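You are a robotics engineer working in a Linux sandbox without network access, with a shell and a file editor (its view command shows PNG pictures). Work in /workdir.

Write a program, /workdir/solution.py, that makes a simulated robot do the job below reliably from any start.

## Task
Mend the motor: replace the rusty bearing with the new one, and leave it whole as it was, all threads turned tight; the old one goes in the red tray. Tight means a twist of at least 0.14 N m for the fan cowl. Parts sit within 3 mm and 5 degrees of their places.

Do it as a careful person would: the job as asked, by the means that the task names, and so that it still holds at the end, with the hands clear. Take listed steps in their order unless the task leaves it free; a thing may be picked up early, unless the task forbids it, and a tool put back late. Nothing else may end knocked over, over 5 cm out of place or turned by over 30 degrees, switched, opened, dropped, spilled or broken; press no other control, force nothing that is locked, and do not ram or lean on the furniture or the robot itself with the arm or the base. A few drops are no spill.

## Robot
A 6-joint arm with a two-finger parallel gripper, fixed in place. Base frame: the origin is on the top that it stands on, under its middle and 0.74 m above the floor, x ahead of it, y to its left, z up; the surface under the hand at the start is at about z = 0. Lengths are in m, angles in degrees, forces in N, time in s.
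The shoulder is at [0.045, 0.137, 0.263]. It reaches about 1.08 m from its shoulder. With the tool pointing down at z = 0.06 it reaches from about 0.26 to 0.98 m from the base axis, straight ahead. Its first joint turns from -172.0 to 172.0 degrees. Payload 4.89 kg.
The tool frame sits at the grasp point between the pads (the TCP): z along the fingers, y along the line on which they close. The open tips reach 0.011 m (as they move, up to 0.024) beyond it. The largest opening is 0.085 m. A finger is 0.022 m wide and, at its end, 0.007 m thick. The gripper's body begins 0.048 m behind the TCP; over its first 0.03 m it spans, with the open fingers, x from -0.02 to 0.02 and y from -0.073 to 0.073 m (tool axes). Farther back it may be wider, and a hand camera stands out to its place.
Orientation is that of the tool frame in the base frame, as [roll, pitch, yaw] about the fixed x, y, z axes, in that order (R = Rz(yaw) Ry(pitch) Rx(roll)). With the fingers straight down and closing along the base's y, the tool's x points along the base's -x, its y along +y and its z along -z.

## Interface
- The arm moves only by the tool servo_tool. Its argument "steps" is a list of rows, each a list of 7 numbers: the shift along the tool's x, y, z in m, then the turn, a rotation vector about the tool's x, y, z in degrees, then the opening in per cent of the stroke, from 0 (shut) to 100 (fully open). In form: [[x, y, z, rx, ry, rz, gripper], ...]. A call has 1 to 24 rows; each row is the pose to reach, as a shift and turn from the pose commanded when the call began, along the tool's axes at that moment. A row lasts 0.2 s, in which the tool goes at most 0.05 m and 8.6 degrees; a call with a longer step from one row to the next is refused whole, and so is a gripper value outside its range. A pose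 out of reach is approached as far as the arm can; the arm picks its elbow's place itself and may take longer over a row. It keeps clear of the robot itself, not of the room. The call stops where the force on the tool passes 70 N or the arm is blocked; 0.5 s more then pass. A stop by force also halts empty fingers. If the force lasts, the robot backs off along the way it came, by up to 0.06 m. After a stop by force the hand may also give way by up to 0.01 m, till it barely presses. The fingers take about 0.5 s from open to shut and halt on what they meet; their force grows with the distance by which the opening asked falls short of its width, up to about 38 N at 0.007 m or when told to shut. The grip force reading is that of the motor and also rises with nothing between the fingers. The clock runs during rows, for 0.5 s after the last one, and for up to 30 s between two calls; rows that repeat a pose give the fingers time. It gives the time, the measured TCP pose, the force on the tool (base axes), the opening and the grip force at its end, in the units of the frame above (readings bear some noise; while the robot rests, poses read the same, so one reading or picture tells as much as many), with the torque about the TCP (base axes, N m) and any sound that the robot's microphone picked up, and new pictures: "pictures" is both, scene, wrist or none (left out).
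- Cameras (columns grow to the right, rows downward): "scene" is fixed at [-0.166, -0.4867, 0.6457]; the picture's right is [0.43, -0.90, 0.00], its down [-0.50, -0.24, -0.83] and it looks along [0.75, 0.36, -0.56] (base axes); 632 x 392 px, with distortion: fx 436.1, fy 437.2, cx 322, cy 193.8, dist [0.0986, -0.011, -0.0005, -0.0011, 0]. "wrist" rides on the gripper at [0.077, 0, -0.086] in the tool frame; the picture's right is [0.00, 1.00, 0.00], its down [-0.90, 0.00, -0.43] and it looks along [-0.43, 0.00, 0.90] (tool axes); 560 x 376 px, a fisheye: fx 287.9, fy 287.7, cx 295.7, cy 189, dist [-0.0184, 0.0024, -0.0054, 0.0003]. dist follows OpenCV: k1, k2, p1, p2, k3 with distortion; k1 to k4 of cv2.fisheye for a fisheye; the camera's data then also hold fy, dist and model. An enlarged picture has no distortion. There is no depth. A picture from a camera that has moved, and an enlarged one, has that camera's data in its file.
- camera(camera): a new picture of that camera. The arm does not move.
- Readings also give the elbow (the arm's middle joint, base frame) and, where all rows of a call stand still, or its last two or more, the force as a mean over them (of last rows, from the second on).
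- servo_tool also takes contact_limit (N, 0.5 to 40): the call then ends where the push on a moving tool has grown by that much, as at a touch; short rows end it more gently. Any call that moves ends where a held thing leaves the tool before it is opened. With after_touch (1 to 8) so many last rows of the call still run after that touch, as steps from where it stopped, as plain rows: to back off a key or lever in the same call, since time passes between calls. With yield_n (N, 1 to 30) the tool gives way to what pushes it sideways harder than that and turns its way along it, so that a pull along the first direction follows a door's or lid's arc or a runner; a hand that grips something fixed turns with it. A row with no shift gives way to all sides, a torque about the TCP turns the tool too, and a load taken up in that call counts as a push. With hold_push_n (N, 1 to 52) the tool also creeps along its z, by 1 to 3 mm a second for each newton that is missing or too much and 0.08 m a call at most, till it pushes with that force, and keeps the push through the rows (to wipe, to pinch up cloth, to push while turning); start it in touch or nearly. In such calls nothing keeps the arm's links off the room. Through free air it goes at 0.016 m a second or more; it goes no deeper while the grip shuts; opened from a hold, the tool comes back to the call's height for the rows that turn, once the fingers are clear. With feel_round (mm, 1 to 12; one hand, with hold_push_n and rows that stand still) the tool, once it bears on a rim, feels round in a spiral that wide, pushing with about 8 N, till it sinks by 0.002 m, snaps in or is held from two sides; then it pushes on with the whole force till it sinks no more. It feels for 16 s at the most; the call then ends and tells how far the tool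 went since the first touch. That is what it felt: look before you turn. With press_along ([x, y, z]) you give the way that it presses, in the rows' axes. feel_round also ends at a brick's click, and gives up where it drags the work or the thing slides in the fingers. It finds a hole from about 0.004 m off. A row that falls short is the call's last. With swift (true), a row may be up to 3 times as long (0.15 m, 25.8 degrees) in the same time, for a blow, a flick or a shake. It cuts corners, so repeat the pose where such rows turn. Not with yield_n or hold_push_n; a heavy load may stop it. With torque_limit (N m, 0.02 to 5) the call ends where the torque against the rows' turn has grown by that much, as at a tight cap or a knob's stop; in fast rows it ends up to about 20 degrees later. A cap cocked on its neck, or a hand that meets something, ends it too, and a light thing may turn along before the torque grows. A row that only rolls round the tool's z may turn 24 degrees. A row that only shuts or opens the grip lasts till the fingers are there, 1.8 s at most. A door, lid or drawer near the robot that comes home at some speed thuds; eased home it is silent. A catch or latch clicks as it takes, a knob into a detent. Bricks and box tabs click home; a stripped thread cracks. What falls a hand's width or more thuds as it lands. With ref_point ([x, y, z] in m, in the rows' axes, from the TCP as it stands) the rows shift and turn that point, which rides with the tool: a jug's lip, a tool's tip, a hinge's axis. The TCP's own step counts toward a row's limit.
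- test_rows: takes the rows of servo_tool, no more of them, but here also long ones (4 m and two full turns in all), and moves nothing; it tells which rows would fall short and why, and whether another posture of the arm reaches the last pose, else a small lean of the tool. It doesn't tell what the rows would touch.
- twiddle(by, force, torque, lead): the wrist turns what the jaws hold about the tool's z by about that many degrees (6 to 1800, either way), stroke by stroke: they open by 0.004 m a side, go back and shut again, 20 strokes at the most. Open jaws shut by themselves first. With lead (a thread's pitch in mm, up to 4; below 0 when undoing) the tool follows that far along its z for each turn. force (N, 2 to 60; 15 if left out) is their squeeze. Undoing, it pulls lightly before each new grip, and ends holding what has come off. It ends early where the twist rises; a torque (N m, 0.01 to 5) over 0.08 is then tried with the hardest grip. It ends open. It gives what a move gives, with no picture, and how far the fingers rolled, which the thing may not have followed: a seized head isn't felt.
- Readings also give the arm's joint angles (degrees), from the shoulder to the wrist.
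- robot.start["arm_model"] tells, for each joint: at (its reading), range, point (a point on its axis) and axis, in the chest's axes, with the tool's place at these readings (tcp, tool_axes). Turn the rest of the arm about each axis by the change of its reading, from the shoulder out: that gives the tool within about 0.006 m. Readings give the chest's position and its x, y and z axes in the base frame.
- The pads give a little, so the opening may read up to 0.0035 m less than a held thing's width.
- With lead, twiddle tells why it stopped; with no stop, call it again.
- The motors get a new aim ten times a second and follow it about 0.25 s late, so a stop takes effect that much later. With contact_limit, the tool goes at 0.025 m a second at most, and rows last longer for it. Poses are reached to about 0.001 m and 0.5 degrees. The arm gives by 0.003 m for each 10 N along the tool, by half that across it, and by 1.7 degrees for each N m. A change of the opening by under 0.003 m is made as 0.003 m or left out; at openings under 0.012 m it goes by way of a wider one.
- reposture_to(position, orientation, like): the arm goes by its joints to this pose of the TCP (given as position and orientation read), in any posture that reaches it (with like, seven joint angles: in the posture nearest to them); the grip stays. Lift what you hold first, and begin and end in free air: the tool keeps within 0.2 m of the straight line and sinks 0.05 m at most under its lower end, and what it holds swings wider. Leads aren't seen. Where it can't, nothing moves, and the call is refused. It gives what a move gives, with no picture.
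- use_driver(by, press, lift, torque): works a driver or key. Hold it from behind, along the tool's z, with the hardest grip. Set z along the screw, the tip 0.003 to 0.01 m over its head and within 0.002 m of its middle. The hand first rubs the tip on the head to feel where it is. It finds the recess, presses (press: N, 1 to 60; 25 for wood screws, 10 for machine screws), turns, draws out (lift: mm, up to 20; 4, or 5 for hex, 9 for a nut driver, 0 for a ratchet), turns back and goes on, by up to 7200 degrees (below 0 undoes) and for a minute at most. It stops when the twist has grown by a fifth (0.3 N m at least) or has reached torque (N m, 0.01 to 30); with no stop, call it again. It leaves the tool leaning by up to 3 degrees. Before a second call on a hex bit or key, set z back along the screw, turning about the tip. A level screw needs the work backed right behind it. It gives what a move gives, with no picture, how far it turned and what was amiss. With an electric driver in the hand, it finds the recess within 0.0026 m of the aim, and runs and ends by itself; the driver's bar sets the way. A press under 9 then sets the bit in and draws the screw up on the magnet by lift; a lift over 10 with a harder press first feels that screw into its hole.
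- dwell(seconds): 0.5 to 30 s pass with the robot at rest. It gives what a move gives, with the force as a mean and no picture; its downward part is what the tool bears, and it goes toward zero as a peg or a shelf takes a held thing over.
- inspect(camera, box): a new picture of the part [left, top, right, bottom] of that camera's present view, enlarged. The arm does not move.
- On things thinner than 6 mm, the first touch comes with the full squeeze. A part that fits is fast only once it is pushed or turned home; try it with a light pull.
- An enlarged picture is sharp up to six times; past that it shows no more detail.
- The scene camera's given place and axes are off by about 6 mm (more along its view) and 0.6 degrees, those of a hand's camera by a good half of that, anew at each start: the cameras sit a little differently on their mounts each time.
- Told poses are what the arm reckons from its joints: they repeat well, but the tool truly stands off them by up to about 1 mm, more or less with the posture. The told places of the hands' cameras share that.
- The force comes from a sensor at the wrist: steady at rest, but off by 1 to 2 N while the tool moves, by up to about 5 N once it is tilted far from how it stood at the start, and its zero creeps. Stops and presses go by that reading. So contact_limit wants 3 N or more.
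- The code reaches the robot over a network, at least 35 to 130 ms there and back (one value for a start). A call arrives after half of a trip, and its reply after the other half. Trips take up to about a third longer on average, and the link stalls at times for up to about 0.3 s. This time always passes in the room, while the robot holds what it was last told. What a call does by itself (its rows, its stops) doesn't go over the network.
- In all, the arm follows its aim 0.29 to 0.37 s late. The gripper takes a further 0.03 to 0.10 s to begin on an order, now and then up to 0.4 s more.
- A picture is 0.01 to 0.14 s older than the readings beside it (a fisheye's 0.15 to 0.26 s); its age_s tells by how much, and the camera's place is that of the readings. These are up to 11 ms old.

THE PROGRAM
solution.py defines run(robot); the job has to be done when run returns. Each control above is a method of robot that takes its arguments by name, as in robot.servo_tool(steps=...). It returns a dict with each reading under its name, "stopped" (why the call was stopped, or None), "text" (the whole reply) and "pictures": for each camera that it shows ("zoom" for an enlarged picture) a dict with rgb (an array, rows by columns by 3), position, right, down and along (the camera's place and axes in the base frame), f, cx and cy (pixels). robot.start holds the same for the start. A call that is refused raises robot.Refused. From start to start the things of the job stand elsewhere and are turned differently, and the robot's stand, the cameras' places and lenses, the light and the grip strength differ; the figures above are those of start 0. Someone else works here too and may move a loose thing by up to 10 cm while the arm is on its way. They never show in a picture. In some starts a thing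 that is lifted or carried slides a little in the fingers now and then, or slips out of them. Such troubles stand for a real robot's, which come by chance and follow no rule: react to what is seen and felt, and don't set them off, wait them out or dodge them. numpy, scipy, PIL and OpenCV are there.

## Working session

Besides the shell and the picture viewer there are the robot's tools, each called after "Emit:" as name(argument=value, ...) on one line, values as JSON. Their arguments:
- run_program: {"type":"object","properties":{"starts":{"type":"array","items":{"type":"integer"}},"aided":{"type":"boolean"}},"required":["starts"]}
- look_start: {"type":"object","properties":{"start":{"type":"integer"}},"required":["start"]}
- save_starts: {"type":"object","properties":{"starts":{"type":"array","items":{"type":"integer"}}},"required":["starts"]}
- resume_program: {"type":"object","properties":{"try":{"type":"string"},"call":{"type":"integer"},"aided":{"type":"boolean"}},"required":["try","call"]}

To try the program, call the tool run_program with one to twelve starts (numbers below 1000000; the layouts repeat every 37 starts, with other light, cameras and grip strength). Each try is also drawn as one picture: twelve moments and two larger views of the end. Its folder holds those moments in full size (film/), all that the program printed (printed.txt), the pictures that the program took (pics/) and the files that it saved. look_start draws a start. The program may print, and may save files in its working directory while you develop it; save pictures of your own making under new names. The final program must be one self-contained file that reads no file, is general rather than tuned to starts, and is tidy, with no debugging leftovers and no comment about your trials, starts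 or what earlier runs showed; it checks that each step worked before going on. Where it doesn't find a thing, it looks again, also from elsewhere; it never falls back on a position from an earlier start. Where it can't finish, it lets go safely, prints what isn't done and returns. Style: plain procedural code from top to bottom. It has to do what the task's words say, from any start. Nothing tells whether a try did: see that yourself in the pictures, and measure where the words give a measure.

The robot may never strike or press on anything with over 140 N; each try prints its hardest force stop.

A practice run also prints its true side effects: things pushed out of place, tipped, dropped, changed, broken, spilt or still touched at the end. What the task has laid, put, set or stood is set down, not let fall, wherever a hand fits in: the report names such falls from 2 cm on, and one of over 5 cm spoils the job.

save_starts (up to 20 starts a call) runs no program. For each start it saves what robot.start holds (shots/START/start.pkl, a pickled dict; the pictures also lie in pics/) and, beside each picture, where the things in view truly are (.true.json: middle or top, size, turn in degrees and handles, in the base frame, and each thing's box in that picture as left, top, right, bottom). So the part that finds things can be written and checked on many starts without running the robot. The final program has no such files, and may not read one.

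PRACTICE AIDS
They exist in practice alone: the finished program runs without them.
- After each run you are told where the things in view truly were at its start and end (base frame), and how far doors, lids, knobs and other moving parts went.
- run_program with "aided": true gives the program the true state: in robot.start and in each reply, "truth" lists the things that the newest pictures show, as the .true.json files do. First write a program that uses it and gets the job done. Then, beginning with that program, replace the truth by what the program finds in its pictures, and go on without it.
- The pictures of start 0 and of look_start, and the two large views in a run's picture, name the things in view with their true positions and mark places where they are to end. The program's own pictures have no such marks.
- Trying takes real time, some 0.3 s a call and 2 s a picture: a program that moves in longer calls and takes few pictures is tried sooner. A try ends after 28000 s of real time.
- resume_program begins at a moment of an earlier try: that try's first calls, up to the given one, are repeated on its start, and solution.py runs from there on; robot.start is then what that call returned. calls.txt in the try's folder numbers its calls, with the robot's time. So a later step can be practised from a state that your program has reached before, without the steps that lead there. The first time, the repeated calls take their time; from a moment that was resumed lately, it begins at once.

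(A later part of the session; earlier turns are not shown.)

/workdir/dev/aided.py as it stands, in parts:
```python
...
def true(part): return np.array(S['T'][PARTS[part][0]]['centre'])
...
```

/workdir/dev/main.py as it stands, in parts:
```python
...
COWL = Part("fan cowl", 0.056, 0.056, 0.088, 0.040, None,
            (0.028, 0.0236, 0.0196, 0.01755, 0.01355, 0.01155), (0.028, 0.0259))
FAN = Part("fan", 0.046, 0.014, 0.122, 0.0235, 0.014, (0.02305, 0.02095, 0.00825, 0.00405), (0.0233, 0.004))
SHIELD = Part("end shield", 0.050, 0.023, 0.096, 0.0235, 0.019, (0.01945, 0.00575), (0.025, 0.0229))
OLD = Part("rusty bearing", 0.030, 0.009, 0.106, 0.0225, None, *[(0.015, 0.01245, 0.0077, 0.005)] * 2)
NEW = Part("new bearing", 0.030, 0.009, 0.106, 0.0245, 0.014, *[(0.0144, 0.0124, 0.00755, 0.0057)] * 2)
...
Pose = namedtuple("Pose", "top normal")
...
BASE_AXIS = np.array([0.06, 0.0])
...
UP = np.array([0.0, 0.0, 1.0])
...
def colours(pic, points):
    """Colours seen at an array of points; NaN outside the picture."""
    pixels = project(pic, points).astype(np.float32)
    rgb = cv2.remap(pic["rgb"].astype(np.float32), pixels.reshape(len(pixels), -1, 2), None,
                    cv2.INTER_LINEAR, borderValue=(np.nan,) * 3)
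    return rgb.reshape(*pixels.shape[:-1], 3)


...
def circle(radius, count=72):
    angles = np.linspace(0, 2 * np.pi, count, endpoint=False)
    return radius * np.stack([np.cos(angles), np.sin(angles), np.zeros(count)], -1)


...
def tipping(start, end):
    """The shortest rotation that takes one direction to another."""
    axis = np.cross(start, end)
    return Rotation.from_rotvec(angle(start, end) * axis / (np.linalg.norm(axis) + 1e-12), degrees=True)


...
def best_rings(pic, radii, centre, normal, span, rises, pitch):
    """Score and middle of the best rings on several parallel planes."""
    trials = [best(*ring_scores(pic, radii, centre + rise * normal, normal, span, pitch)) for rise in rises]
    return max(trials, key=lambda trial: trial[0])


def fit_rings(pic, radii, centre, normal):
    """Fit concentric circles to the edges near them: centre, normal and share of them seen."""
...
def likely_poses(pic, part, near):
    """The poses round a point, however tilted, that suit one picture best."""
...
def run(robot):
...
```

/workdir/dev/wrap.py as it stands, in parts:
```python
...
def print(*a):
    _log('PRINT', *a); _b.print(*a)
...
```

```bash
cd /workdir; cat dev/wrap.py; cat dev/mk.sh; cat dev/exp1.py; cat dev/t8.py; cat dev/t7.py; cat dev/pk.py; diff <(sed -n 1,260p dev/main_v1.py) <(sed -n 1,300p dev/main.py) | head -220
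```

```text
# ======== development wrapper
import pickle as _pk, builtins as _b, traceback as _tb, sys as _sys
_LOG = open('log.txt', 'w')
def _log(*a): _b.print(*a, file=_LOG, flush=True)
def print(*a):
    _log('PRINT', *a); _b.print(*a)
_T = {}
class _Robot:
    def __init__(s, r): s.r = r; s.start = r.start; s.Refused = r.Refused; s.n = 0
    def __getattr__(s, name):
        def f(**kw):
            s.n += 1
            who = '>'.join([x.name for x in _tb.extract_stack()[:-1] if x.name not in ('call', 'move', 'run', 'handle', '<module>') and x.name in globals()][-3:])
            try: r = getattr(s.r, name)(**kw)
            except s.Refused as e:
                _log(s.n, who, name, 'REFUSED', e); raise
            extra = [l[:130] for l in r['text'].split('\n') if not l.startswith(('time_s', 'position', 'orientation', 'wrist_force', 'moment', 'grip_width', 'grasp_force', 'joint', 'elbow', 'chest', 'mean force'))]
            if name in ('camera', 'inspect'):
                pic = list(r['pictures'].values())[0]
                _pk.dump(dict(pic, tcp=measured_place(), ori=arm.reading['orientation'], err=arm.camera_error.copy(), truth=r.get('truth')), open(f'{s.n:03d}.pkl', 'wb'))
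                _log(s.n, who, name)
            elif name == 'test_rows': _log(s.n, who, name, r['text'])
            else: _log(s.n, who, f"t={r.get('time_s')} p={r.get('position')} o={r.get('orientation')} F={r.get('wrist_force')} Mz={r['moment'][2]} w={r.get('grip_width')} j6={r['joint angles'][-1]}", ' | '.join(extra))
            for t in r.get('truth') or []:
                if 'centre' in t:
                    o = _T.get(t['name'])
                    if o is None or np.abs(np.array(o['centre']) - t['centre']).max() > 0.0015 or abs(o['tilt'] - t['tilt']) > 1:
                        _log('      true', t['name'], t['centre'], 'tilt', t['tilt']); _T[t['name']] = t
            return r
        return f
_fit, _face = fit_rings, face_in
def fit_rings(*a):
    r = _fit(*a); _T['share'] = r[2]; _T['top'] = r[0]; return r
def face_in(pic, part, guess, span, rises):
    f = _face(pic, part, guess, span, rises)
    _log('      face', part.name, _T['top'].round(4), 'share', round(_T['share'], 2), 'tilt', f and round(f.tilt, 1), 'OK' if f else 'NONE')
    return f
_run = run
def run(robot):
    np.set_printoptions(suppress=True)
    try: _run(_Robot(robot))
    except Exception:
        _log(_tb.format_exc()); raise
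    _log('motor', getattr(bench, 'motor', None), 'err', arm.camera_error)
#!/bin/bash
cat /workdir/dev/main.py /workdir/dev/wrap.py > /workdir/solution.py; python -m py_compile /workdir/solution.py


def run(robot):
    vars(arm).update(robot=robot, reading=robot.start, opening=100.0, held=None, snapped=False, camera_error=np.zeros(3))
    vars(bench).update(on_motor={COWL, FAN, SHIELD, OLD}, seen={})
    adopt_measured_pose()
    rng = np.random.default_rng(int(robot.start["pictures"]["scene"]["rgb"].sum()))
    names = {COWL: "fan cowl", FAN: "motor fan", SHIELD: "rear end shield", OLD: "rusty bearing"}
    find_motor()
    def survey():
        xy = at_ease(bench.motor, 0.42, 0.78)
        seen = {}
        for roll in (-120, 0, 120):
            go_over(xy, SURVEY_HEIGHT, pointing_down(xy, roll))
            wrist_picture()
            seen.update({t['name']: t for t in arm.reading.get('truth') or []})
        return seen
    survey()
    along = np.array([-bench.front[1], bench.front[0]])
    for part in (COWL, FAN, SHIELD, OLD):
        try:
            take_low(part)
            v = rng.choice([0.01, 0.02, 0.04]); a = rng.uniform(-1, 1)
            way = np.r_[np.cos(a) * bench.front + np.sin(a) * along, 0]
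            d = rng.choice([0.015, 0.03, 0.06, 0.12, 0.16])
            tilt = rng.choice([0, 0, 0, 25]) if d > 0.1 else 0
            if tilt:
                move(arm.place + 0.08 * way, Rotation.from_rotvec(tilt * np.cross(UP, way), degrees=True) * arm.turn); d -= 0.08
            n = int(round(d / v)); 
            local = arm.turn.inv().apply(way)
            # the hand follows about 0.35 s late, the gripper about 0.15 s
            rows = [[*(local * v * (k + 1)).tolist(), 0, 0, 0, 0 if k < n + 1 else 100 * (part.width + 0.012) / STROKE] for k in range(n + 3)]
            call("servo_tool", steps=rows); arm.held = None; arm.opening = rows[-1][-1]; adopt_measured_pose()
            call("dwell", seconds=3)
            open_to(STROKE); move(turn=working_turn(arm.place[:2]))
            t = survey().get(names[part])
            rel = t and np.array(t['centre'][:2]) - bench.motor
            print("DROP", part.name, 'v', v * 5, 'd', round(d, 3), 'tilt0', tilt, '->', t and (round(rel @ along, 3), round(rel @ bench.front, 3), t['centre'][2], t['tilt']))
            if t and t['tilt'] > 3:
                c = np.array(t['centre'])
                for k in range(-2, 3):
                    w = np.cos(k * 0.8) * bench.front + np.sin(k * 0.8) * along
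                    xy = at_ease(c[:2] + (0.12 if c[2] < 0.08 else 0) * w)
                    if (xy - bench.motor) @ bench.front < -0.05: continue
                    go_over(xy, 0.23, camera_toward(xy, w)); close_up(c, 0.06)
            if t and t['centre'][2] > 0.08: break
        except (Retry, Unfinished) as e:
            print("trouble", part.name, e); break


def take_low(part):
    open_to(STROKE)
    face = look_on_motor(part)
    if not face: raise Unfinished('not seen')
    grasp(part, np.array([*bench.motor, face.top[2]]))
    unscrew() if part is COWL else pull_off()
    rise(SHAFT_TIP + part.reach + 0.015, step=0.005)
import sys,pickle,re,time,numpy as np,cv2
sys.path.insert(0,'/workdir/dev'); from main import *
from multiprocessing import Pool
cv2.setNumThreads(1); np.set_printoptions(suppress=True,precision=3)
def load(f):
    p=pickle.load(open(f,'rb')); p['position']=p['position']+Rotation.from_euler('xyz',p['ori'],degrees=True).apply(p['err']); return p
cases=[(77,COWL,[49,51,53,56,58],[0.399,-0.431]),(82,COWL,[49,51,53,56,58],[0.562,-0.285]),(83,COWL,[50,52,54,57,59],[0.439,-0.37]),(83,FAN,[90,93,96,98,101],[0.682,-0.282]),(74,FAN,[73,75,77,80,82],[0.413,-0.319]),
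(77,FAN,[89,91,93,96,99],[0.434,-0.281]),(86,FAN,[75,78,80,83,86],[0.68,-0.235]),(77,SHIELD,[131,134,137,139,142],[0.679,-0.242]),(82,SHIELD,[116,118,121,124,126],[0.569,-0.36]),(83,SHIELD,[131,133,135,138,140],[0.676,-0.375])]
def job(a):
    (s,true,ns,xy),part=a
    pics=[load(f'runs/017_start{s}/{n:03d}.pkl') for n in ns]; out=[]; t=time.time()
    near=np.array([xy[0]+0.008,xy[1]-0.006,0.03])
    for k,pic in enumerate(pics):
        P=likely_poses(pic,part,near)
        if P:
            sh=[shares_seen(pics,part,p) for p in P]; i=np.argmax([sum(x[:3]) for x in sh])
            out.append(f'   view{k} rank{i} top {P[i].top} n {P[i].normal} shares {np.array(sh[i]).round(2)}' if part is true or sh[i][1]>0.35 else '')
    return f'{s} true {true.name} as {part.name} {time.time()-t:.0f}s\n'+''.join(o+'\n' for o in out if o)
if __name__=='__main__':
    jobs=[(c,p) for c in cases for p in ([c[1]] if sys.argv[1]=='pos' else [q for q in (COWL,FAN,SHIELD,OLD,NEW) if q is not c[1]])]
    with Pool(8) as pool:
        for r in pool.imap(job,jobs):
            if sys.argv[1]=='pos' or r.count('\n')>1: print(r,end='')
import sys,pickle,re,numpy as np,cv2
sys.path.insert(0,'/workdir/dev'); from main_v1 import *
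from PIL import Image
def load(f):
    p=pickle.load(open(f,'rb')); p['position']=p['position']+Rotation.from_euler('xyz',p['ori'],degrees=True).apply(p['err']); return p
rows=[]
for s in (76,77,86):
    d=f'runs/017_start{s}'; L=open(d+'/log.txt').read()
    ns=[int(x) for x in re.findall(r'^(\d+) wrist_picture',L,re.M)]
    motor=np.array(eval(','.join(re.search(r'motor \[(.*?)\]',L)[1].split())))
    grid=level_grid([*motor,0.015],0.45,0.003); row=[]; tot=[]
    for a,b in zip(ns[:3],ns[-3:]):
        A=np.log(colours(smoothed(load(f'{d}/{a:03d}.pkl')),grid)+12); B=colours(smoothed(load(f'{d}/{b:03d}.pkl')),grid)
        diff=np.nan_to_num(np.linalg.norm(A-np.log(B+12),axis=-1)); tot.append(diff)
        print(s,np.percentile(diff[diff>0],[50,90,97]).round(3))
        row.append(np.repeat(np.clip(diff*400,0,255)[...,None],3,-1))
    row.append(np.nan_to_num(B)); row.append(np.repeat(np.clip(ndimage.gaussian_filter((np.max(tot,0)>0.2)*1.0,3)*255,0,255)[...,None],3,-1))
    rows.append(np.hstack(row))
Image.fromarray(np.vstack(rows).astype(np.uint8)).save('/tmp/a.png')
import sys, pickle, glob, numpy as np
from PIL import Image, ImageDraw
out, cols, size, *files = sys.argv[1:]
cols=int(cols); size=int(size)
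ims=[]
for f in files:
    im=Image.fromarray(pickle.load(open(f,'rb'))['rgb']); k=size/max(im.size); ims.append(im.resize((int(im.size[0]*k),int(im.size[1]*k)),Image.LANCZOS))
W=max(i.size[0] for i in ims); H=max(i.size[1] for i in ims)
o=Image.new('RGB',(W*cols,H*((len(ims)+cols-1)//cols)))
for k,(m,f) in enumerate(zip(ims,files)):
    o.paste(m,((k%cols)*W,(k//cols)*H)); ImageDraw.Draw(o).text(((k%cols)*W+3,(k//cols)*H+3),'/'.join(f.split('/')[-2:]).replace('.pkl',''),fill=(255,255,0))
o.save(out)
17,23c17,27
< # rings: radii of the circular edges on its upper face; press_gap: opening to press it home with.
< Part = namedtuple("Part", "name width height seat reach rings press_gap")
< COWL = Part("fan cowl", 0.056, 0.056, 0.088, 0.040, (0.028, 0.0236, 0.0196, 0.01755, 0.01355, 0.01155), None)
< FAN = Part("fan", 0.046, 0.014, 0.122, 0.0235, (0.02305, 0.02095, 0.00825, 0.00405), 0.014)
< SHIELD = Part("end shield", 0.050, 0.023, 0.096, 0.0235, (0.01945, 0.00575), 0.019)
< OLD = Part("rusty bearing", 0.030, 0.009, 0.106, 0.0225, (0.015, 0.01245, 0.0077, 0.005), None)
< NEW = Part("new bearing", 0.030, 0.009, 0.106, 0.0245, (0.0144, 0.0124, 0.00755, 0.0057), 0.014)
---
> # press_gap: opening to press it home with; rings, under: radii of the edges on its two faces.
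> Part = namedtuple("Part", "name width height seat reach press_gap rings under")
> COWL = Part("fan cowl", 0.056, 0.056, 0.088, 0.040, None,
>             (0.028, 0.0236, 0.0196, 0.01755, 0.01355, 0.01155), (0.028, 0.0259))
> FAN = Part("fan", 0.046, 0.014, 0.122, 0.0235, 0.014, (0.02305, 0.02095, 0.00825, 0.00405), (0.0233, 0.004))
> SHIELD = Part("end shield", 0.050, 0.023, 0.096, 0.0235, 0.019, (0.01945, 0.00575), (0.025, 0.0229))
> OLD = Part("rusty bearing", 0.030, 0.009, 0.106, 0.0225, None, *[(0.015, 0.01245, 0.0077, 0.005)] * 2)
> NEW = Part("new bearing", 0.030, 0.009, 0.106, 0.0245, 0.014, *[(0.0144, 0.0124, 0.00755, 0.0057)] * 2)
> 
> # top: middle of a part's upper face; normal: the way in which that face looks.
> Pose = namedtuple("Pose", "top normal")
105,107c109,124
< def peaks(scores, grid, count, apart):
<     """The best points of a scored grid, as (score, point), at some distance from each other."""
<     found = []
---
> def angle(first, second):
>     return np.degrees(np.arctan2(np.linalg.norm(np.cross(first, second)), first @ second))
> 
> 
> def tipping(start, end):
>     """The shortest rotation that takes one direction to another."""
>     axis = np.cross(start, end)
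>     return Rotation.from_rotvec(angle(start, end) * axis / (np.linalg.norm(axis) + 1e-12), degrees=True)
> 
> 
> def best(scores, grid):
>     return scores.max(), grid.reshape(-1, 3)[scores.argmax()]
> 
> 
> def peaks(scores, grid, count, apart, least=0):
>     """The best points of a scored grid, at some distance from each other."""
109,111c126,129
<         found.append((scores.max(), grid.reshape(-1, 3)[scores.argmax()]))
<         scores = np.where(np.linalg.norm(grid - found[-1][1], axis=-1) < apart, 0, scores)
<     return found
---
>         score, point = best(scores, grid)
>         if score > least:
>             yield point
>         scores = np.where(np.linalg.norm(grid - point, axis=-1) < apart, 0, scores)
149,151c167,170
< def ring_scores(pic, radii, centre, span, pitch):
<     """For each point of a level grid, how well edges run round it at the given radii (up to 1)."""
<     grid = level_grid(centre, span + max(radii), pitch)
---
> def ring_scores(pic, radii, centre, normal, span, pitch):
>     """For each point of a grid on a plane, how well edges run round it at the radii (up to 1)."""
>     flat = level_grid(np.zeros(3), span + max(radii), pitch)
>     grid = centre + flat @ tipping(UP, normal).as_matrix().T
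159c178,179
<     return np.where(np.abs(grid - centre).max(-1) <= span, scores, 0), grid
---
>     return np.where(np.abs(flat).max(-1) <= span, scores, 0), grid
> 
160a181,184
> def best_rings(pic, radii, centre, normal, span, rises, pitch):
>     """Score and middle of the best rings on several parallel planes."""
>     trials = [best(*ring_scores(pic, radii, centre + rise * normal, normal, span, pitch)) for rise in rises]
>     return max(trials, key=lambda trial: trial[0])
162c186,187
< def fit_rings(pic, radii, centre):
---
> 
> def fit_rings(pic, radii, centre, normal):
166c191
<     first = np.array([*centre, 0, 0])
---
>     first, plane = np.array([*centre, 0, 0]), tipping(UP, normal)
168,169c193,194
<     def lean(pose):
<         return Rotation.from_rotvec([*pose[3:], 0])
---
>     def lean(values):
>         return plane * Rotation.from_rotvec([*values[3:], 0])
171,175c196,200
<     def misfit(pose, rays, wanted):
<         normal = lean(pose).apply(UP)
<         hits = rays * ((pose[:3] - pic["position"]) @ normal / (rays @ normal))[:, None] + pic["position"]
<         prior = (pose - first) * [0.02, 0.02, 0.02, 0.002, 0.002]
<         return np.r_[np.linalg.norm(hits - pose[:3], axis=1) - wanted, prior]
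---
>     def misfit(values, rays, wanted):
>         axis = lean(values).apply(UP)
>         hits = pic["position"] + rays * ((values[:3] - pic["position"]) @ axis / (rays @ axis))[:, None]
>         prior = (values - first) * [0.02, 0.02, 0.02, 0.002, 0.002]
>         return np.r_[np.linalg.norm(hits - values[:3], axis=1) - wanted, prior]
177c202
<     pose = first
---
>     values = first
180c205
<         lines = pose[:3] + lean(pose).apply(spokes)[:, None] * lengths[..., None]
---
>         lines = values[:3] + lean(values).apply(spokes)[:, None] * lengths[..., None]
186c211
<         fit = least_squares(misfit, pose, args=(rays, sizes[sharp]), loss="cauchy", f_scale=0.00015,
---
>         fit = least_squares(misfit, values, args=(rays, sizes[sharp]), loss="cauchy", f_scale=0.00015,
188,189c213,214
<         pose = fit.x
<     return pose[:3], lean(pose).apply(UP), (np.abs(fit.fun[:-5]) < 0.0003).sum() / len(sizes)
---
>         values = fit.x
>     return values[:3], lean(values).apply(UP), (np.abs(fit.fun[:-5]) < 0.0003).sum() / len(sizes)
192c217
< def colour_fits(pic, part, top):
---
> def colour_fits(pic, part, centre, normal):
194c219,220
<     red, green, blue = np.median(np.nan_to_num(colours(pic, top + circle(0.01))), 0)
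---
>     band = centre + tipping(UP, normal).apply(circle(0.01))
>     red, green, blue = np.median(np.nan_to_num(colours(pic, band)), 0)
202,209c228,256
< def face_in(pic, part, guess, span, rises):
<     """Middle and normal of a part's upper face near a guess, tried at several heights; or None."""
<     trials = [ring_scores(pic, part.rings, guess + rise * UP, span, 0.0005) for rise in rises]
<     score, centre = max((peaks(scores, grid, 1, 0)[0] for scores, grid in trials), key=lambda peak: peak[0])
<     top, normal, share = fit_rings(pic, part.rings, centre)
<     if score < 0.3 or share < 0.55 or not colour_fits(pic, part, top):
<         return None
<     return SimpleNamespace(top=top, normal=normal, tilt=np.degrees(np.arccos(normal[2])))
---
> def pose_in(pic, part, guess, span, rises):
>     """A part's pose near a guessed one, from the face turned to the camera, and the share seen."""
>     side = np.sign(guess.normal @ (pic["position"] - guess.top))
>     radii, depth = (part.rings, 0) if side > 0 else (part.under, part.height)
>     score, centre = best_rings(pic, radii, guess.top - depth * guess.normal, side * guess.normal, span, rises, 0.0005)
>     centre, outward, share = fit_rings(pic, radii, centre, side * guess.normal)
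>     if score < 0.3 or not colour_fits(pic, part, centre, outward):
>         share = 0
>     return Pose(centre + depth * side * outward, side * outward), share
> 
> 
> def likely_poses(pic, part, near):
>     """The poses round a point, however tilted, that suit one picture best."""
>     sight = (pic["position"] - near) / np.linalg.norm(pic["position"] - near)
>     found = []
>     for lean in np.radians([0, 10, 20, 30, 40, 90]):
>         for outward in circle(np.sin(lean), int(1 + 42 * np.sin(lean))) + np.cos(lean) * UP:
>             for radii in {part.rings, part.under} if outward @ sight > 0.25 else ():
>                 score, centre = best_rings(pic, radii, near, outward, 0.03, np.arange(-4, 5) * 0.009, 0.001)
>                 depth, side = (0, 1) if radii == part.rings else (part.height, -1)
>                 found.append((score, Pose(centre - depth * outward, side * outward)))
>     found.sort(key=lambda trial: -trial[0])
>     return [pose_in(pic, part, pose, 0.003, (0,))[0] for score, pose in found[:8] if score > 0.3]
> 
> 
> def shares_seen(pics, part, pose):
>     """How much of a part in a given pose each picture shows, the best first."""
>     fits = [pose_in(pic, part, pose, 0.006, (-0.003, 0, 0.003)) for pic in pics]
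>     return sorted((share * (angle(seen.normal, pose.normal) < 10) for seen, share in fits), reverse=True)
254,260d300
<     """The fingers straight down, the camera on the given side as far as the last joint allows."""
<     roll = first_joint(place) - np.degrees(np.arctan2(-way[1], -way[0]))
<     return pointing_down(place, np.clip((roll + 180) % 360 - 180, -150, 150))
< 
< 
< def path_to(place, turn):
<     """Shift and swing to a pose in the tool's axes, rolling the way round that the wrist can."""
```

```bash
cd /workdir; cp dev/main_v1.py solution.py; python dev/pk.py /tmp/a.png 5 300 runs/017_start83/{090,093,096,098,101}.pkl runs/017_start74/{073,075,077,080,082}.pkl runs/017_start77/{089,091,093,096,099}.pkl runs/017_start86/{075,078,080,083,086}.pkl runs/017_start77/{131,134,137,139,142}.pkl; grep -h DROP runs/017_*/printed.txt | head -60
```

```text
DROP fan cowl v 0.05 d 0.12 tilt0 0 -> (np.float64(-0.072), np.float64(0.111), 0.028, 0)
DROP fan v 0.05 d 0.16 tilt0 0 -> (np.float64(-0.149), np.float64(0.142), 0.007, 180)
DROP end shield v 0.2 d 0.16 tilt0 0 -> (np.float64(-0.096), np.float64(0.212), 0.012, 0)
DROP rusty bearing v 0.1 d 0.015 tilt0 0 -> (np.float64(0.124), np.float64(0.083), 0.005, 0)
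DROP fan cowl v 0.1 d 0.12 tilt0 0 -> (np.float64(-0.142), np.float64(0.098), 0.028, 0)
DROP fan v 0.05 d 0.015 tilt0 0 -> (np.float64(-0.081), np.float64(0.071), 0.007, 0)
DROP end shield v 0.05 d 0.06 tilt0 0 -> (np.float64(-0.052), np.float64(0.282), 0.012, 0)
DROP rusty bearing v 0.2 d 0.12 tilt0 0 -> (np.float64(0.054), np.float64(0.179), 0.005, 0)
DROP fan cowl v 0.2 d 0.03 tilt0 0 -> None
DROP fan v 0.05 d 0.015 tilt0 0 -> None
DROP end shield v 0.2 d 0.03 tilt0 0 -> None
DROP rusty bearing v 0.05 d 0.08 tilt0 25 -> None
DROP fan cowl v 0.2 d 0.16 tilt0 0 -> (np.float64(-0.072), np.float64(0.21), 0.028, 90)
DROP fan v 0.2 d 0.015 tilt0 0 -> (np.float64(-0.023), np.float64(0.064), 0.014, 18)
DROP end shield v 0.2 d 0.03 tilt0 0 -> (np.float64(0.225), np.float64(0.049), 0.012, 180)
DROP rusty bearing v 0.05 d 0.16 tilt0 0 -> (np.float64(0.135), np.float64(0.111), 0.019, 0)
DROP fan cowl v 0.05 d 0.06 tilt0 0 -> None
DROP fan v 0.1 d 0.04 tilt0 25 -> None
DROP end shield v 0.05 d 0.015 tilt0 0 -> None
DROP rusty bearing v 0.1 d 0.06 tilt0 0 -> None
DROP fan cowl v 0.1 d 0.08 tilt0 25 -> (np.float64(0.061), np.float64(0.107), 0.028, 0)
DROP fan v 0.2 d 0.015 tilt0 0 -> (np.float64(0.005), np.float64(0.091), 0.007, 0)
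DROP fan cowl v 0.1 d 0.16 tilt0 0 -> (np.float64(-0.006), np.float64(0.2), 0.028, 0)
DROP fan v 0.1 d 0.16 tilt0 0 -> None
DROP end shield v 0.1 d 0.12 tilt0 0 -> None
DROP rusty bearing v 0.05 d 0.015 tilt0 0 -> None
DROP fan cowl v 0.1 d 0.08 tilt0 25 -> (np.float64(0.102), np.float64(0.084), 0.028, 90)
DROP fan v 0.1 d 0.06 tilt0 0 -> (np.float64(0.003), np.float64(0.081), 0.007, 0)
DROP end shield v 0.2 d 0.015 tilt0 0 -> (np.float64(0.1), np.float64(0.158), 0.012, 180)
DROP rusty bearing v 0.2 d 0.08 tilt0 25 -> (np.float64(-0.078), np.float64(0.064), 0.005, 0)
DROP fan cowl v 0.1 d 0.12 tilt0 0 -> (np.float64(-0.188), np.float64(0.18), 0.028, 180)
DROP fan v 0.2 d 0.06 tilt0 0 -> (np.float64(0.065), np.float64(0.126), 0.007, 180)
DROP end shield v 0.1 d 0.03 tilt0 0 -> (np.float64(0.046), np.float64(0.218), 0.012, 180)
DROP rusty bearing v 0.1 d 0.04 tilt0 25 -> (np.float64(0.085), np.float64(0.07), 0.005, 0)
DROP fan cowl v 0.2 d 0.03 tilt0 0 -> (np.float64(-0.005), np.float64(2.3), -0.712, 90)
DROP fan cowl v 0.05 d 0.16 tilt0 0 -> (np.float64(-0.099), np.float64(0.138), 0.028, 0)
DROP fan v 0.05 d 0.16 tilt0 0 -> (np.float64(0.117), np.float64(0.135), 0.017, 16)
DROP end shield v 0.1 d 0.12 tilt0 0 -> (np.float64(0.115), np.float64(0.083), 0.026, 0)
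DROP rusty bearing v 0.1 d 0.16 tilt0 0 -> None
DROP fan cowl v 0.05 d 0.12 tilt0 0 -> (np.float64(0.006), np.float64(0.132), 0.028, 0)
DROP fan v 0.1 d 0.015 tilt0 0 -> None
DROP end shield v 0.05 d 0.015 tilt0 0 -> None
DROP rusty bearing v 0.2 d 0.03 tilt0 0 -> None
```

View /tmp/a.png

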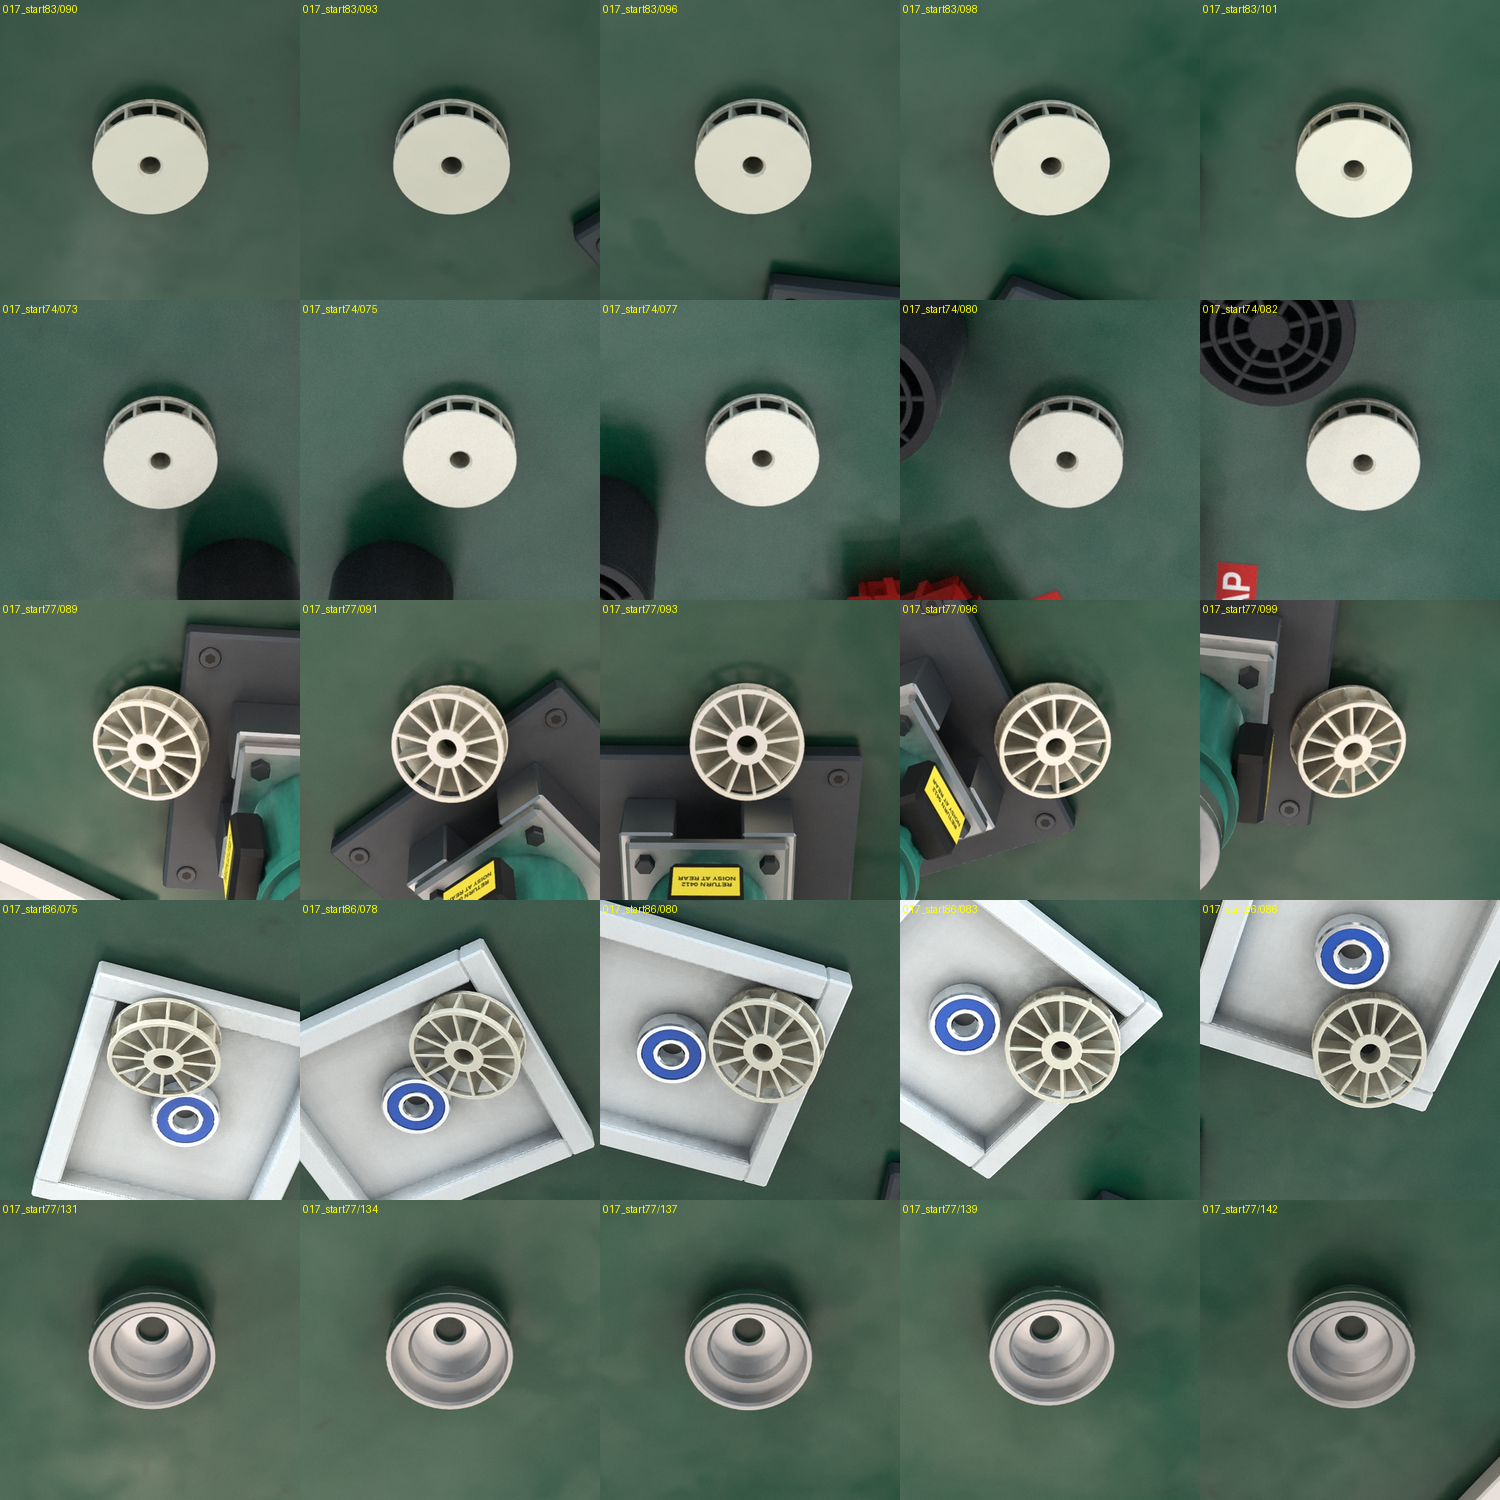

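```bash
cd /workdir; ls shots shots/0 shots/0/pics; python - <<'E'
import json,glob,numpy as np,sys
sys.path.insert(0,'dev'); from main_v1 import first_joint, BASE_AXIS
print(open(glob.glob('shots/0/pics/*scene*.true.json')[0]).read()[:2500])
E
```

```text
shots:
0
1
10
11
12
13
14
15
16
17
18
19
2
3
37
38
39
4
40
41
42
43
44
45
46
47
48
49
5
50
51
52
53
54
55
56
6
7
8
9

shots/0:
pics
start.pkl

shots/0/pics:
000_scene.json
000_scene.png
000_scene.true.json
000_wrist.json
000_wrist.png
000_wrist.true.json
{"time_s": 0.0, "things": [{"name": "new bearing", "centre": [0.768, -0.273, 0.009], "size": [0.03, 0.03, 0.009], "yaw": -32.0, "tilt": 0, "foot_top_z": [0.004, 0.013], "box": [394, 188, 406, 197]}, {"name": "motor fan", "centre": [0.55, -0.165, 0.129], "size": [0.046, 0.046, 0.014], "yaw": 0.0, "tilt": 0, "foot_top_z": [0.122, 0.136], "box": [318, 179, 339, 187]}, {"name": "fan cowl", "centre": [0.55, -0.165, 0.116], "size": [0.056, 0.056, 0.056], "yaw": 0.0, "tilt": 0, "foot_top_z": [0.088, 0.144], "box": [315, 174, 341, 209]}, {"name": "red tray", "top": [0.31, -0.19, 0.004], "size": [0.116, 0.096], "yaw": 0.0}, {"name": "leaflet", "centre": [0.619, 0.054, 0.133], "size": [0.42, 0.193, 0.265], "yaw": -2.0, "tilt": 0, "foot_top_z": [0.0, 0.265], "box": [167, 66, 332, 256]}]}
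```

```bash
cd /workdir; python - <<'E'
from PIL import Image
import glob
fs=[glob.glob(f'shots/{k}/pics/*scene.png')[0] for k in range(12)]
o=Image.new('RGB',(632*3,392*4))
for k,f in enumerate(fs): o.paste(Image.open(f),((k%3)*632,(k//3)*392))
o.save('/tmp/a.png')
E
```

```text
(no output)
```

View /tmp/a.png

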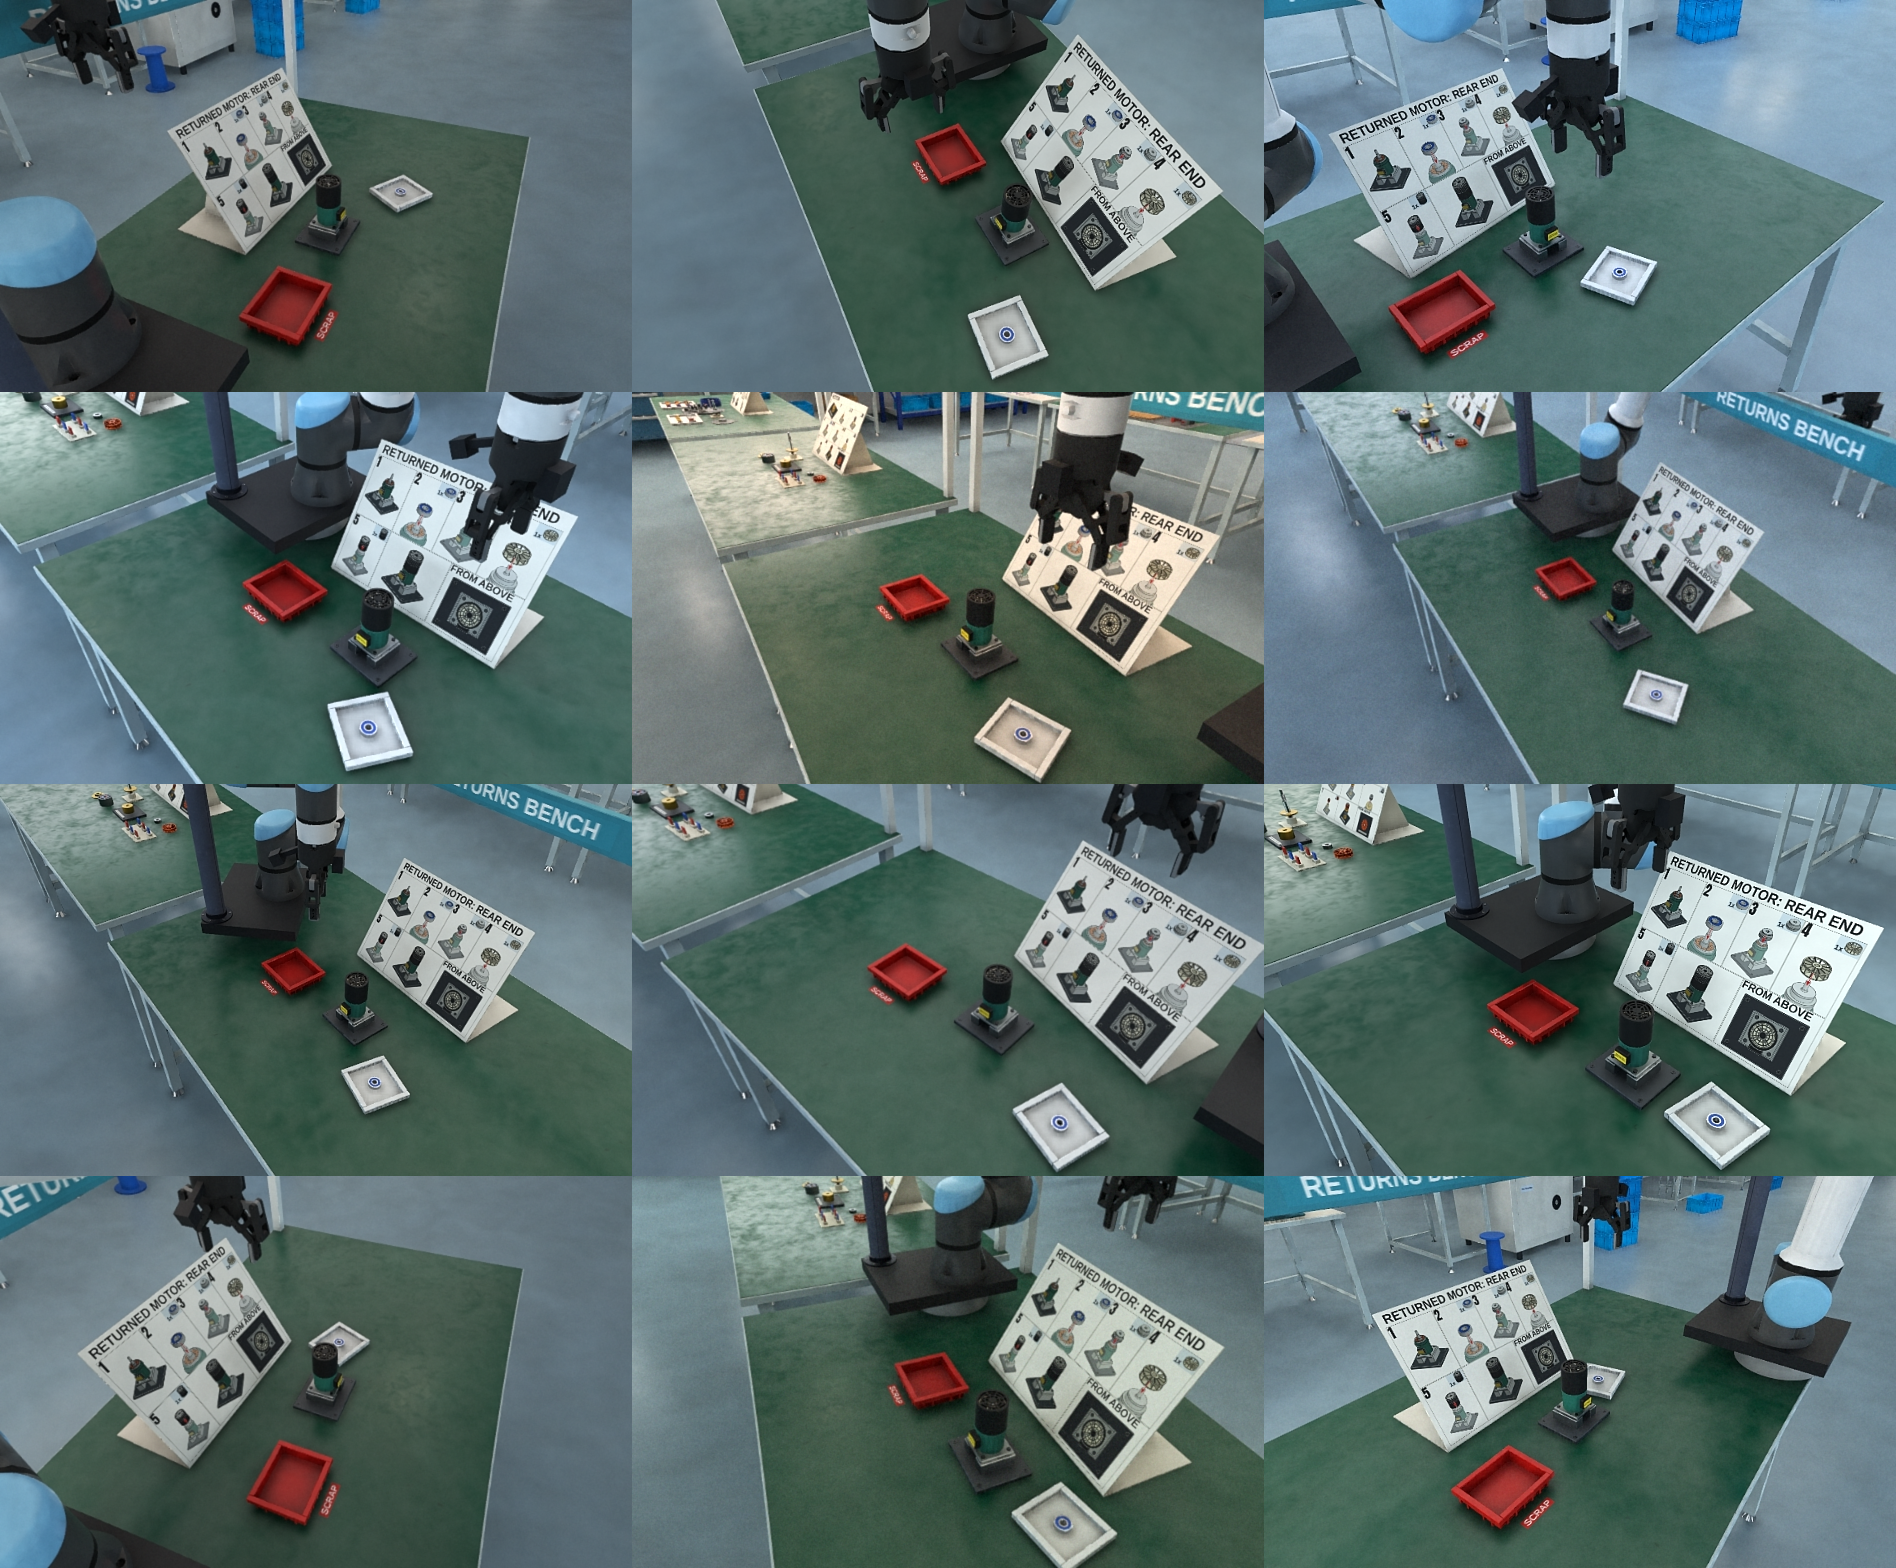

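```bash
cd /workdir; python - <<'E'
import re
s=open('dev/main.py').read()
a=s.index('def colour_fits'); b=s.index('def likely_poses')
s=s[:a]+'''def face_fits(pic, part, upper, centre, normal):
    """Tell apart by colour and by the fan's blades the faces whose rings are alike."""
    plane = tipping(UP, normal)
    band, blades, rim = (np.nan_to_num(colours(pic, centre + plane.apply(circle(radius, 144))))
                         for radius in (0.01, 0.016, part.width / 2 - 0.001))
    red, green, blue = np.median(band, 0)
    bladed = np.abs(np.diff(np.log(blades[:, 1] + 12))).mean()
    global DBG; DBG = (round(float(bladed), 3), np.median(band, 0).round(), np.median(rim, 0).round())
    if part is SHIELD:
        return green > 70 and blue < 1.5 * red and green < 1.3 * red
    if part in (OLD, NEW):
        return (blue > 1.35 * max(red, green)) == (part is NEW)
    return True


def pose_in(pic, part, guess, span, rises):
    """A part's pose near a guessed one, from the face turned to the camera, and the share seen."""
    side = np.sign(guess.normal @ (pic["position"] - guess.top))
    radii, depth = (part.rings, 0) if side > 0 else (part.under, part.height)
    score, centre = best_rings(pic, radii, guess.top - depth * guess.normal, side * guess.normal, span, rises, 0.0005)
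    centre, outward, share = fit_rings(pic, radii, centre, side * guess.normal)
    if not face_fits(pic, part, side > 0, centre, outward) or score < 0.3:
        share = 0
    return Pose(centre + depth * side * outward, side * outward), share


'''+s[b:]
open('dev/main.py','w').write(s)
E
cat > dev/t9.py <<'E'
import sys,pickle,re,glob,numpy as np,cv2
sys.path.insert(0,'/workdir/dev'); import main; from main import *
np.set_printoptions(suppress=True,precision=3)
def load(f):
    p=pickle.load(open(f,'rb')); p['position']=p['position']+Rotation.from_euler('xyz',p['ori'],degrees=True).apply(p['err']); return p
P={p.name:p for p in (COWL,FAN,SHIELD,OLD,NEW)}
st={k:[] for k in P}
for d in sorted(glob.glob('runs/01[56]_start*')):
    L=open(d+'/log.txt').read().split('\n'); n=None
    for l in L:
        m=re.match(r'(\d+) .* inspect',l)
        if m: n=int(m[1])
        m=re.match(r'\s+face (.*?) \[(.*?)\] share (\S+) tilt (\S+) OK',l)
        if m and len(st[m[1]])<400:
            pic=load(f'{d}/{n:03d}.pkl'); top=np.array([float(x) for x in m[2].split()])
            face_fits(pic,P[m[1]],True,top,UP); b,band,rim=main.DBG
            st[m[1]].append([b,*band,*rim])
for k,v in st.items(): print(k,len(v)); print(np.percentile(v,[0,5,50,95,100],axis=0))
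cases=[(77,COWL,[49,51,53,56,58],[0.399,-0.431]),(83,COWL,[50,52,54,57,59],[0.439,-0.37]),(83,FAN,[90,93,96,98,101],[0.682,-0.282]),(74,FAN,[73,75,77,80,82],[0.413,-0.319]),(77,SHIELD,[131,134,137,139,142],[0.679,-0.242]),(82,SHIELD,[116,118,121,124,126],[0.569,-0.36]),(83,SHIELD,[131,133,135,138,140],[0.676,-0.375])]
for s,part,ns,xy in cases[1:]:
    for n in ns:
        pic=load(f'runs/017_start{s}/{n:03d}.pkl'); p,sh=pose_in(pic,part,Pose(np.array([*xy,0]),-UP),0.01,(0,)); print(s,part.name,round(sh,2),main.DBG)
E
python dev/t9.py
```

```text
fan cowl 289
[[ 0.123  3.     4.     4.    24.    26.    26.   ]
 [ 0.148  4.     5.     5.    38.    39.    39.   ]
 [ 0.19  31.    32.    31.    60.    62.    63.   ]
 [ 0.247 66.    67.    64.    82.    85.    88.   ]
 [ 0.287 79.    79.    74.    96.    95.    96.   ]]
fan 192
[[  0.12   61.     65.     58.    136.    147.    133.   ]
 [  0.139  71.55   77.     67.    159.55  165.75  153.1  ]
 [  0.16   97.    100.     89.    227.5   229.    215.   ]
 [  0.192 129.    129.45  115.9   255.    255.    254.   ]
 [  0.211 144.    143.    133.    255.    255.    255.   ]]
end shield 200
[[  0.002 127.    143.    145.     48.     60.     57.   ]
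 [  0.004 151.    158.    161.95   55.95   72.     65.95 ]
 [  0.008 210.5   216.5   217.     79.    101.5    93.5  ]
 [  0.037 248.1   253.    254.    137.    145.1   150.1  ]
 [  0.055 255.    255.    255.    155.    168.    181.   ]]
rusty bearing 95
[[  0.022  43.     40.     38.     65.     41.     27.   ]
 [  0.027  52.     50.7    48.4    78.1    49.     33.   ]
 [  0.063  79.     72.     69.    128.     77.     52.   ]
 [  0.127 104.3    96.3    93.2   172.6   103.3    70.3  ]
 [  0.157 112.    103.     99.    183.    119.     82.   ]]
new bearing 145
[[  0.008  28.     49.     96.     74.    103.    126.   ]
 [  0.013  37.2    59.    111.    191.    199.2   196.2  ]
 [  0.022  52.     85.    169.    243.    247.    246.   ]
 [  0.147  81.6   122.6   218.8   255.    255.    255.   ]
 [  0.16   90.    142.    254.    255.    255.    255.   ]]
83 fan cowl 0.62 (0.054, array([7., 8., 9.], dtype=float32), array([83., 83., 82.], dtype=float32))
83 fan cowl 0.63 (0.045, array([4., 5., 5.], dtype=float32), array([76., 77., 75.], dtype=float32))
83 fan cowl 0.76 (0.046, array([3., 4., 4.], dtype=float32), array([69., 72., 72.], dtype=float32))
83 fan cowl 0.74 (0.047, array([4., 5., 5.], dtype=float32), array([62., 63., 62.], dtype=float32))
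83 fan cowl 0.64 (0.053, array([7., 8., 8.], dtype=float32), array([75., 77., 77.], dtype=float32))
83 fan 0.97 (0.003, array([211., 212., 195.], dtype=float32), array([211., 211., 194.], dtype=float32))
83 fan 0.98 (0.003, array([206., 206., 190.], dtype=float32), array([206., 205., 189.], dtype=float32))
83 fan 0.97 (0.003, array([217., 217., 199.], dtype=float32), array([216., 216., 198.], dtype=float32))
83 fan 0.99 (0.003, array([225., 225., 207.], dtype=float32), array([224., 224., 206.], dtype=float32))
83 fan 0.97 (0.003, array([236., 237., 218.], dtype=float32), array([234., 234., 216.], dtype=float32))
74 fan 0.95 (0.009, array([221., 220., 208.], dtype=float32), array([220., 217., 206.], dtype=float32))
74 fan 0.96 (0.01, array([233., 229., 217.], dtype=float32), array([232., 230., 218.], dtype=float32))
74 fan 0.98 (0.008, array([238., 235., 223.], dtype=float32), array([235., 233., 222.], dtype=float32))
74 fan 0.94 (0.009, array([224., 222., 211.], dtype=float32), array([220., 218., 208.], dtype=float32))
74 fan 0.94 (0.008, array([233., 231., 219.], dtype=float32), array([231., 229., 218.], dtype=float32))
77 end shield 1.0 (0.042, array([145., 145., 144.], dtype=float32), array([210., 201., 193.], dtype=float32))
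77 end shield 1.0 (0.041, array([140., 141., 141.], dtype=float32), array([212., 203., 195.], dtype=float32))
77 end shield 1.0 (0.038, array([137., 135., 132.], dtype=float32), array([205., 197., 189.], dtype=float32))
77 end shield 1.0 (0.038, array([136., 134., 133.], dtype=float32), array([210., 202., 195.], dtype=float32))
77 end shield 0.94 (0.038, array([146., 141., 136.], dtype=float32), array([179., 173., 170.], dtype=float32))
82 end shield 0.92 (0.038, array([166., 183., 193.], dtype=float32), array([234., 245., 247.], dtype=float32))
82 end shield 0.95 (0.039, array([157., 174., 184.], dtype=float32), array([220., 231., 233.], dtype=float32))
82 end shield 0.94 (0.033, array([157., 177., 187.], dtype=float32), array([215., 229., 234.], dtype=float32))
82 end shield 0.97 (0.034, array([157., 174., 183.], dtype=float32), array([232., 247., 252.], dtype=float32))
82 end shield 0.99 (0.041, array([159., 173., 179.], dtype=float32), array([219., 234., 241.], dtype=float32))
83 end shield 1.0 (0.039, array([165., 172., 175.], dtype=float32), array([231., 235., 232.], dtype=float32))
83 end shield 1.0 (0.04, array([127., 137., 140.], dtype=float32), array([211., 215., 211.], dtype=float32))
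83 end shield 1.0 (0.031, array([137., 143., 147.], dtype=float32), array([214., 218., 215.], dtype=float32))
83 end shield 0.99 (0.037, array([141., 148., 148.], dtype=float32), array([203., 208., 207.], dtype=float32))
83 end shield 0.94 (0.035, array([177., 183., 182.], dtype=float32), array([218., 225., 225.], dtype=float32))
```

```bash
cd /workdir; python - <<'E'
s=open('dev/main.py').read()
a=s.index('def face_fits'); b=s.index('def pose_in')
s=s[:a]+'''def face_fits(pic, part, upper, centre, normal):
    """Tell apart, by their colour and by the fan's blades, the faces whose rings are alike."""
    inner, outer = (np.nan_to_num(colours(pic, centre + tipping(UP, normal).apply(circle(radius, 144))))
                    for radius in (0.01, 0.016))
    red, green, blue = np.median(inner, 0)
    bladed = np.abs(np.diff(np.log(outer[:, 1] + 12))).mean() > 0.075
    if part in (OLD, NEW):
        return (blue > 1.35 * max(red, green)) == (part is NEW)
    if part is COWL:
        return green < 130
    if part is FAN and upper:
        return bladed
    return not bladed and green > 70 and blue < 1.5 * red and green < 1.3 * red


'''+s[b:]
s=s.replace("if not face_fits(pic, part, side > 0, centre, outward) or score < 0.3:","if score < 0.3 or not face_fits(pic, part, side > 0, centre, outward):")
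open('dev/main.py','w').write(s)
E
cat > /tmp/prof.py <<'E'
import sys; sys.argv=['x','pos']; sys.path.insert(0,'/workdir/dev')
from t8 import *
import cProfile,pstats
pic=load('runs/017_start77/089.pkl'); print(pic['rgb'].shape)
cProfile.run("likely_poses(pic,FAN,np.array([0.44,-0.285,0.03]))",'/tmp/p')
pstats.Stats('/tmp/p').sort_stats('tottime').print_stats(12)
E
python /tmp/prof.py | head -40
```

```text
(560, 560, 3)
Thu Dec 31 00:10:49 2026    /tmp/p

         924830 function calls (924545 primitive calls) in 8.122 seconds

   Ordered by: internal time
   List reduced from 272 to 12 due to restriction <12>

   ncalls  tottime  percall  cumtime  percall filename:lineno(function)
     3148    3.158    0.001    3.158    0.001 {filter2D}
    16316    1.559    0.000    1.559    0.000 {method 'reduce' of 'numpy.ufunc' objects}
     1614    0.811    0.001    0.927    0.001 /workdir/dev/main.py:57(project)
     1574    0.674    0.000    7.886    0.005 /workdir/dev/main.py:167(ring_scores)
     1614    0.214    0.000    0.214    0.000 {remap}
    11824    0.198    0.000    0.198    0.000 {method 'astype' of 'numpy.ndarray' objects}
     3148    0.144    0.000    0.337    0.000 /workdir/dev/main.py:98(level_grid)
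     1598    0.060    0.000    0.060    0.000 {GaussianBlur}
```

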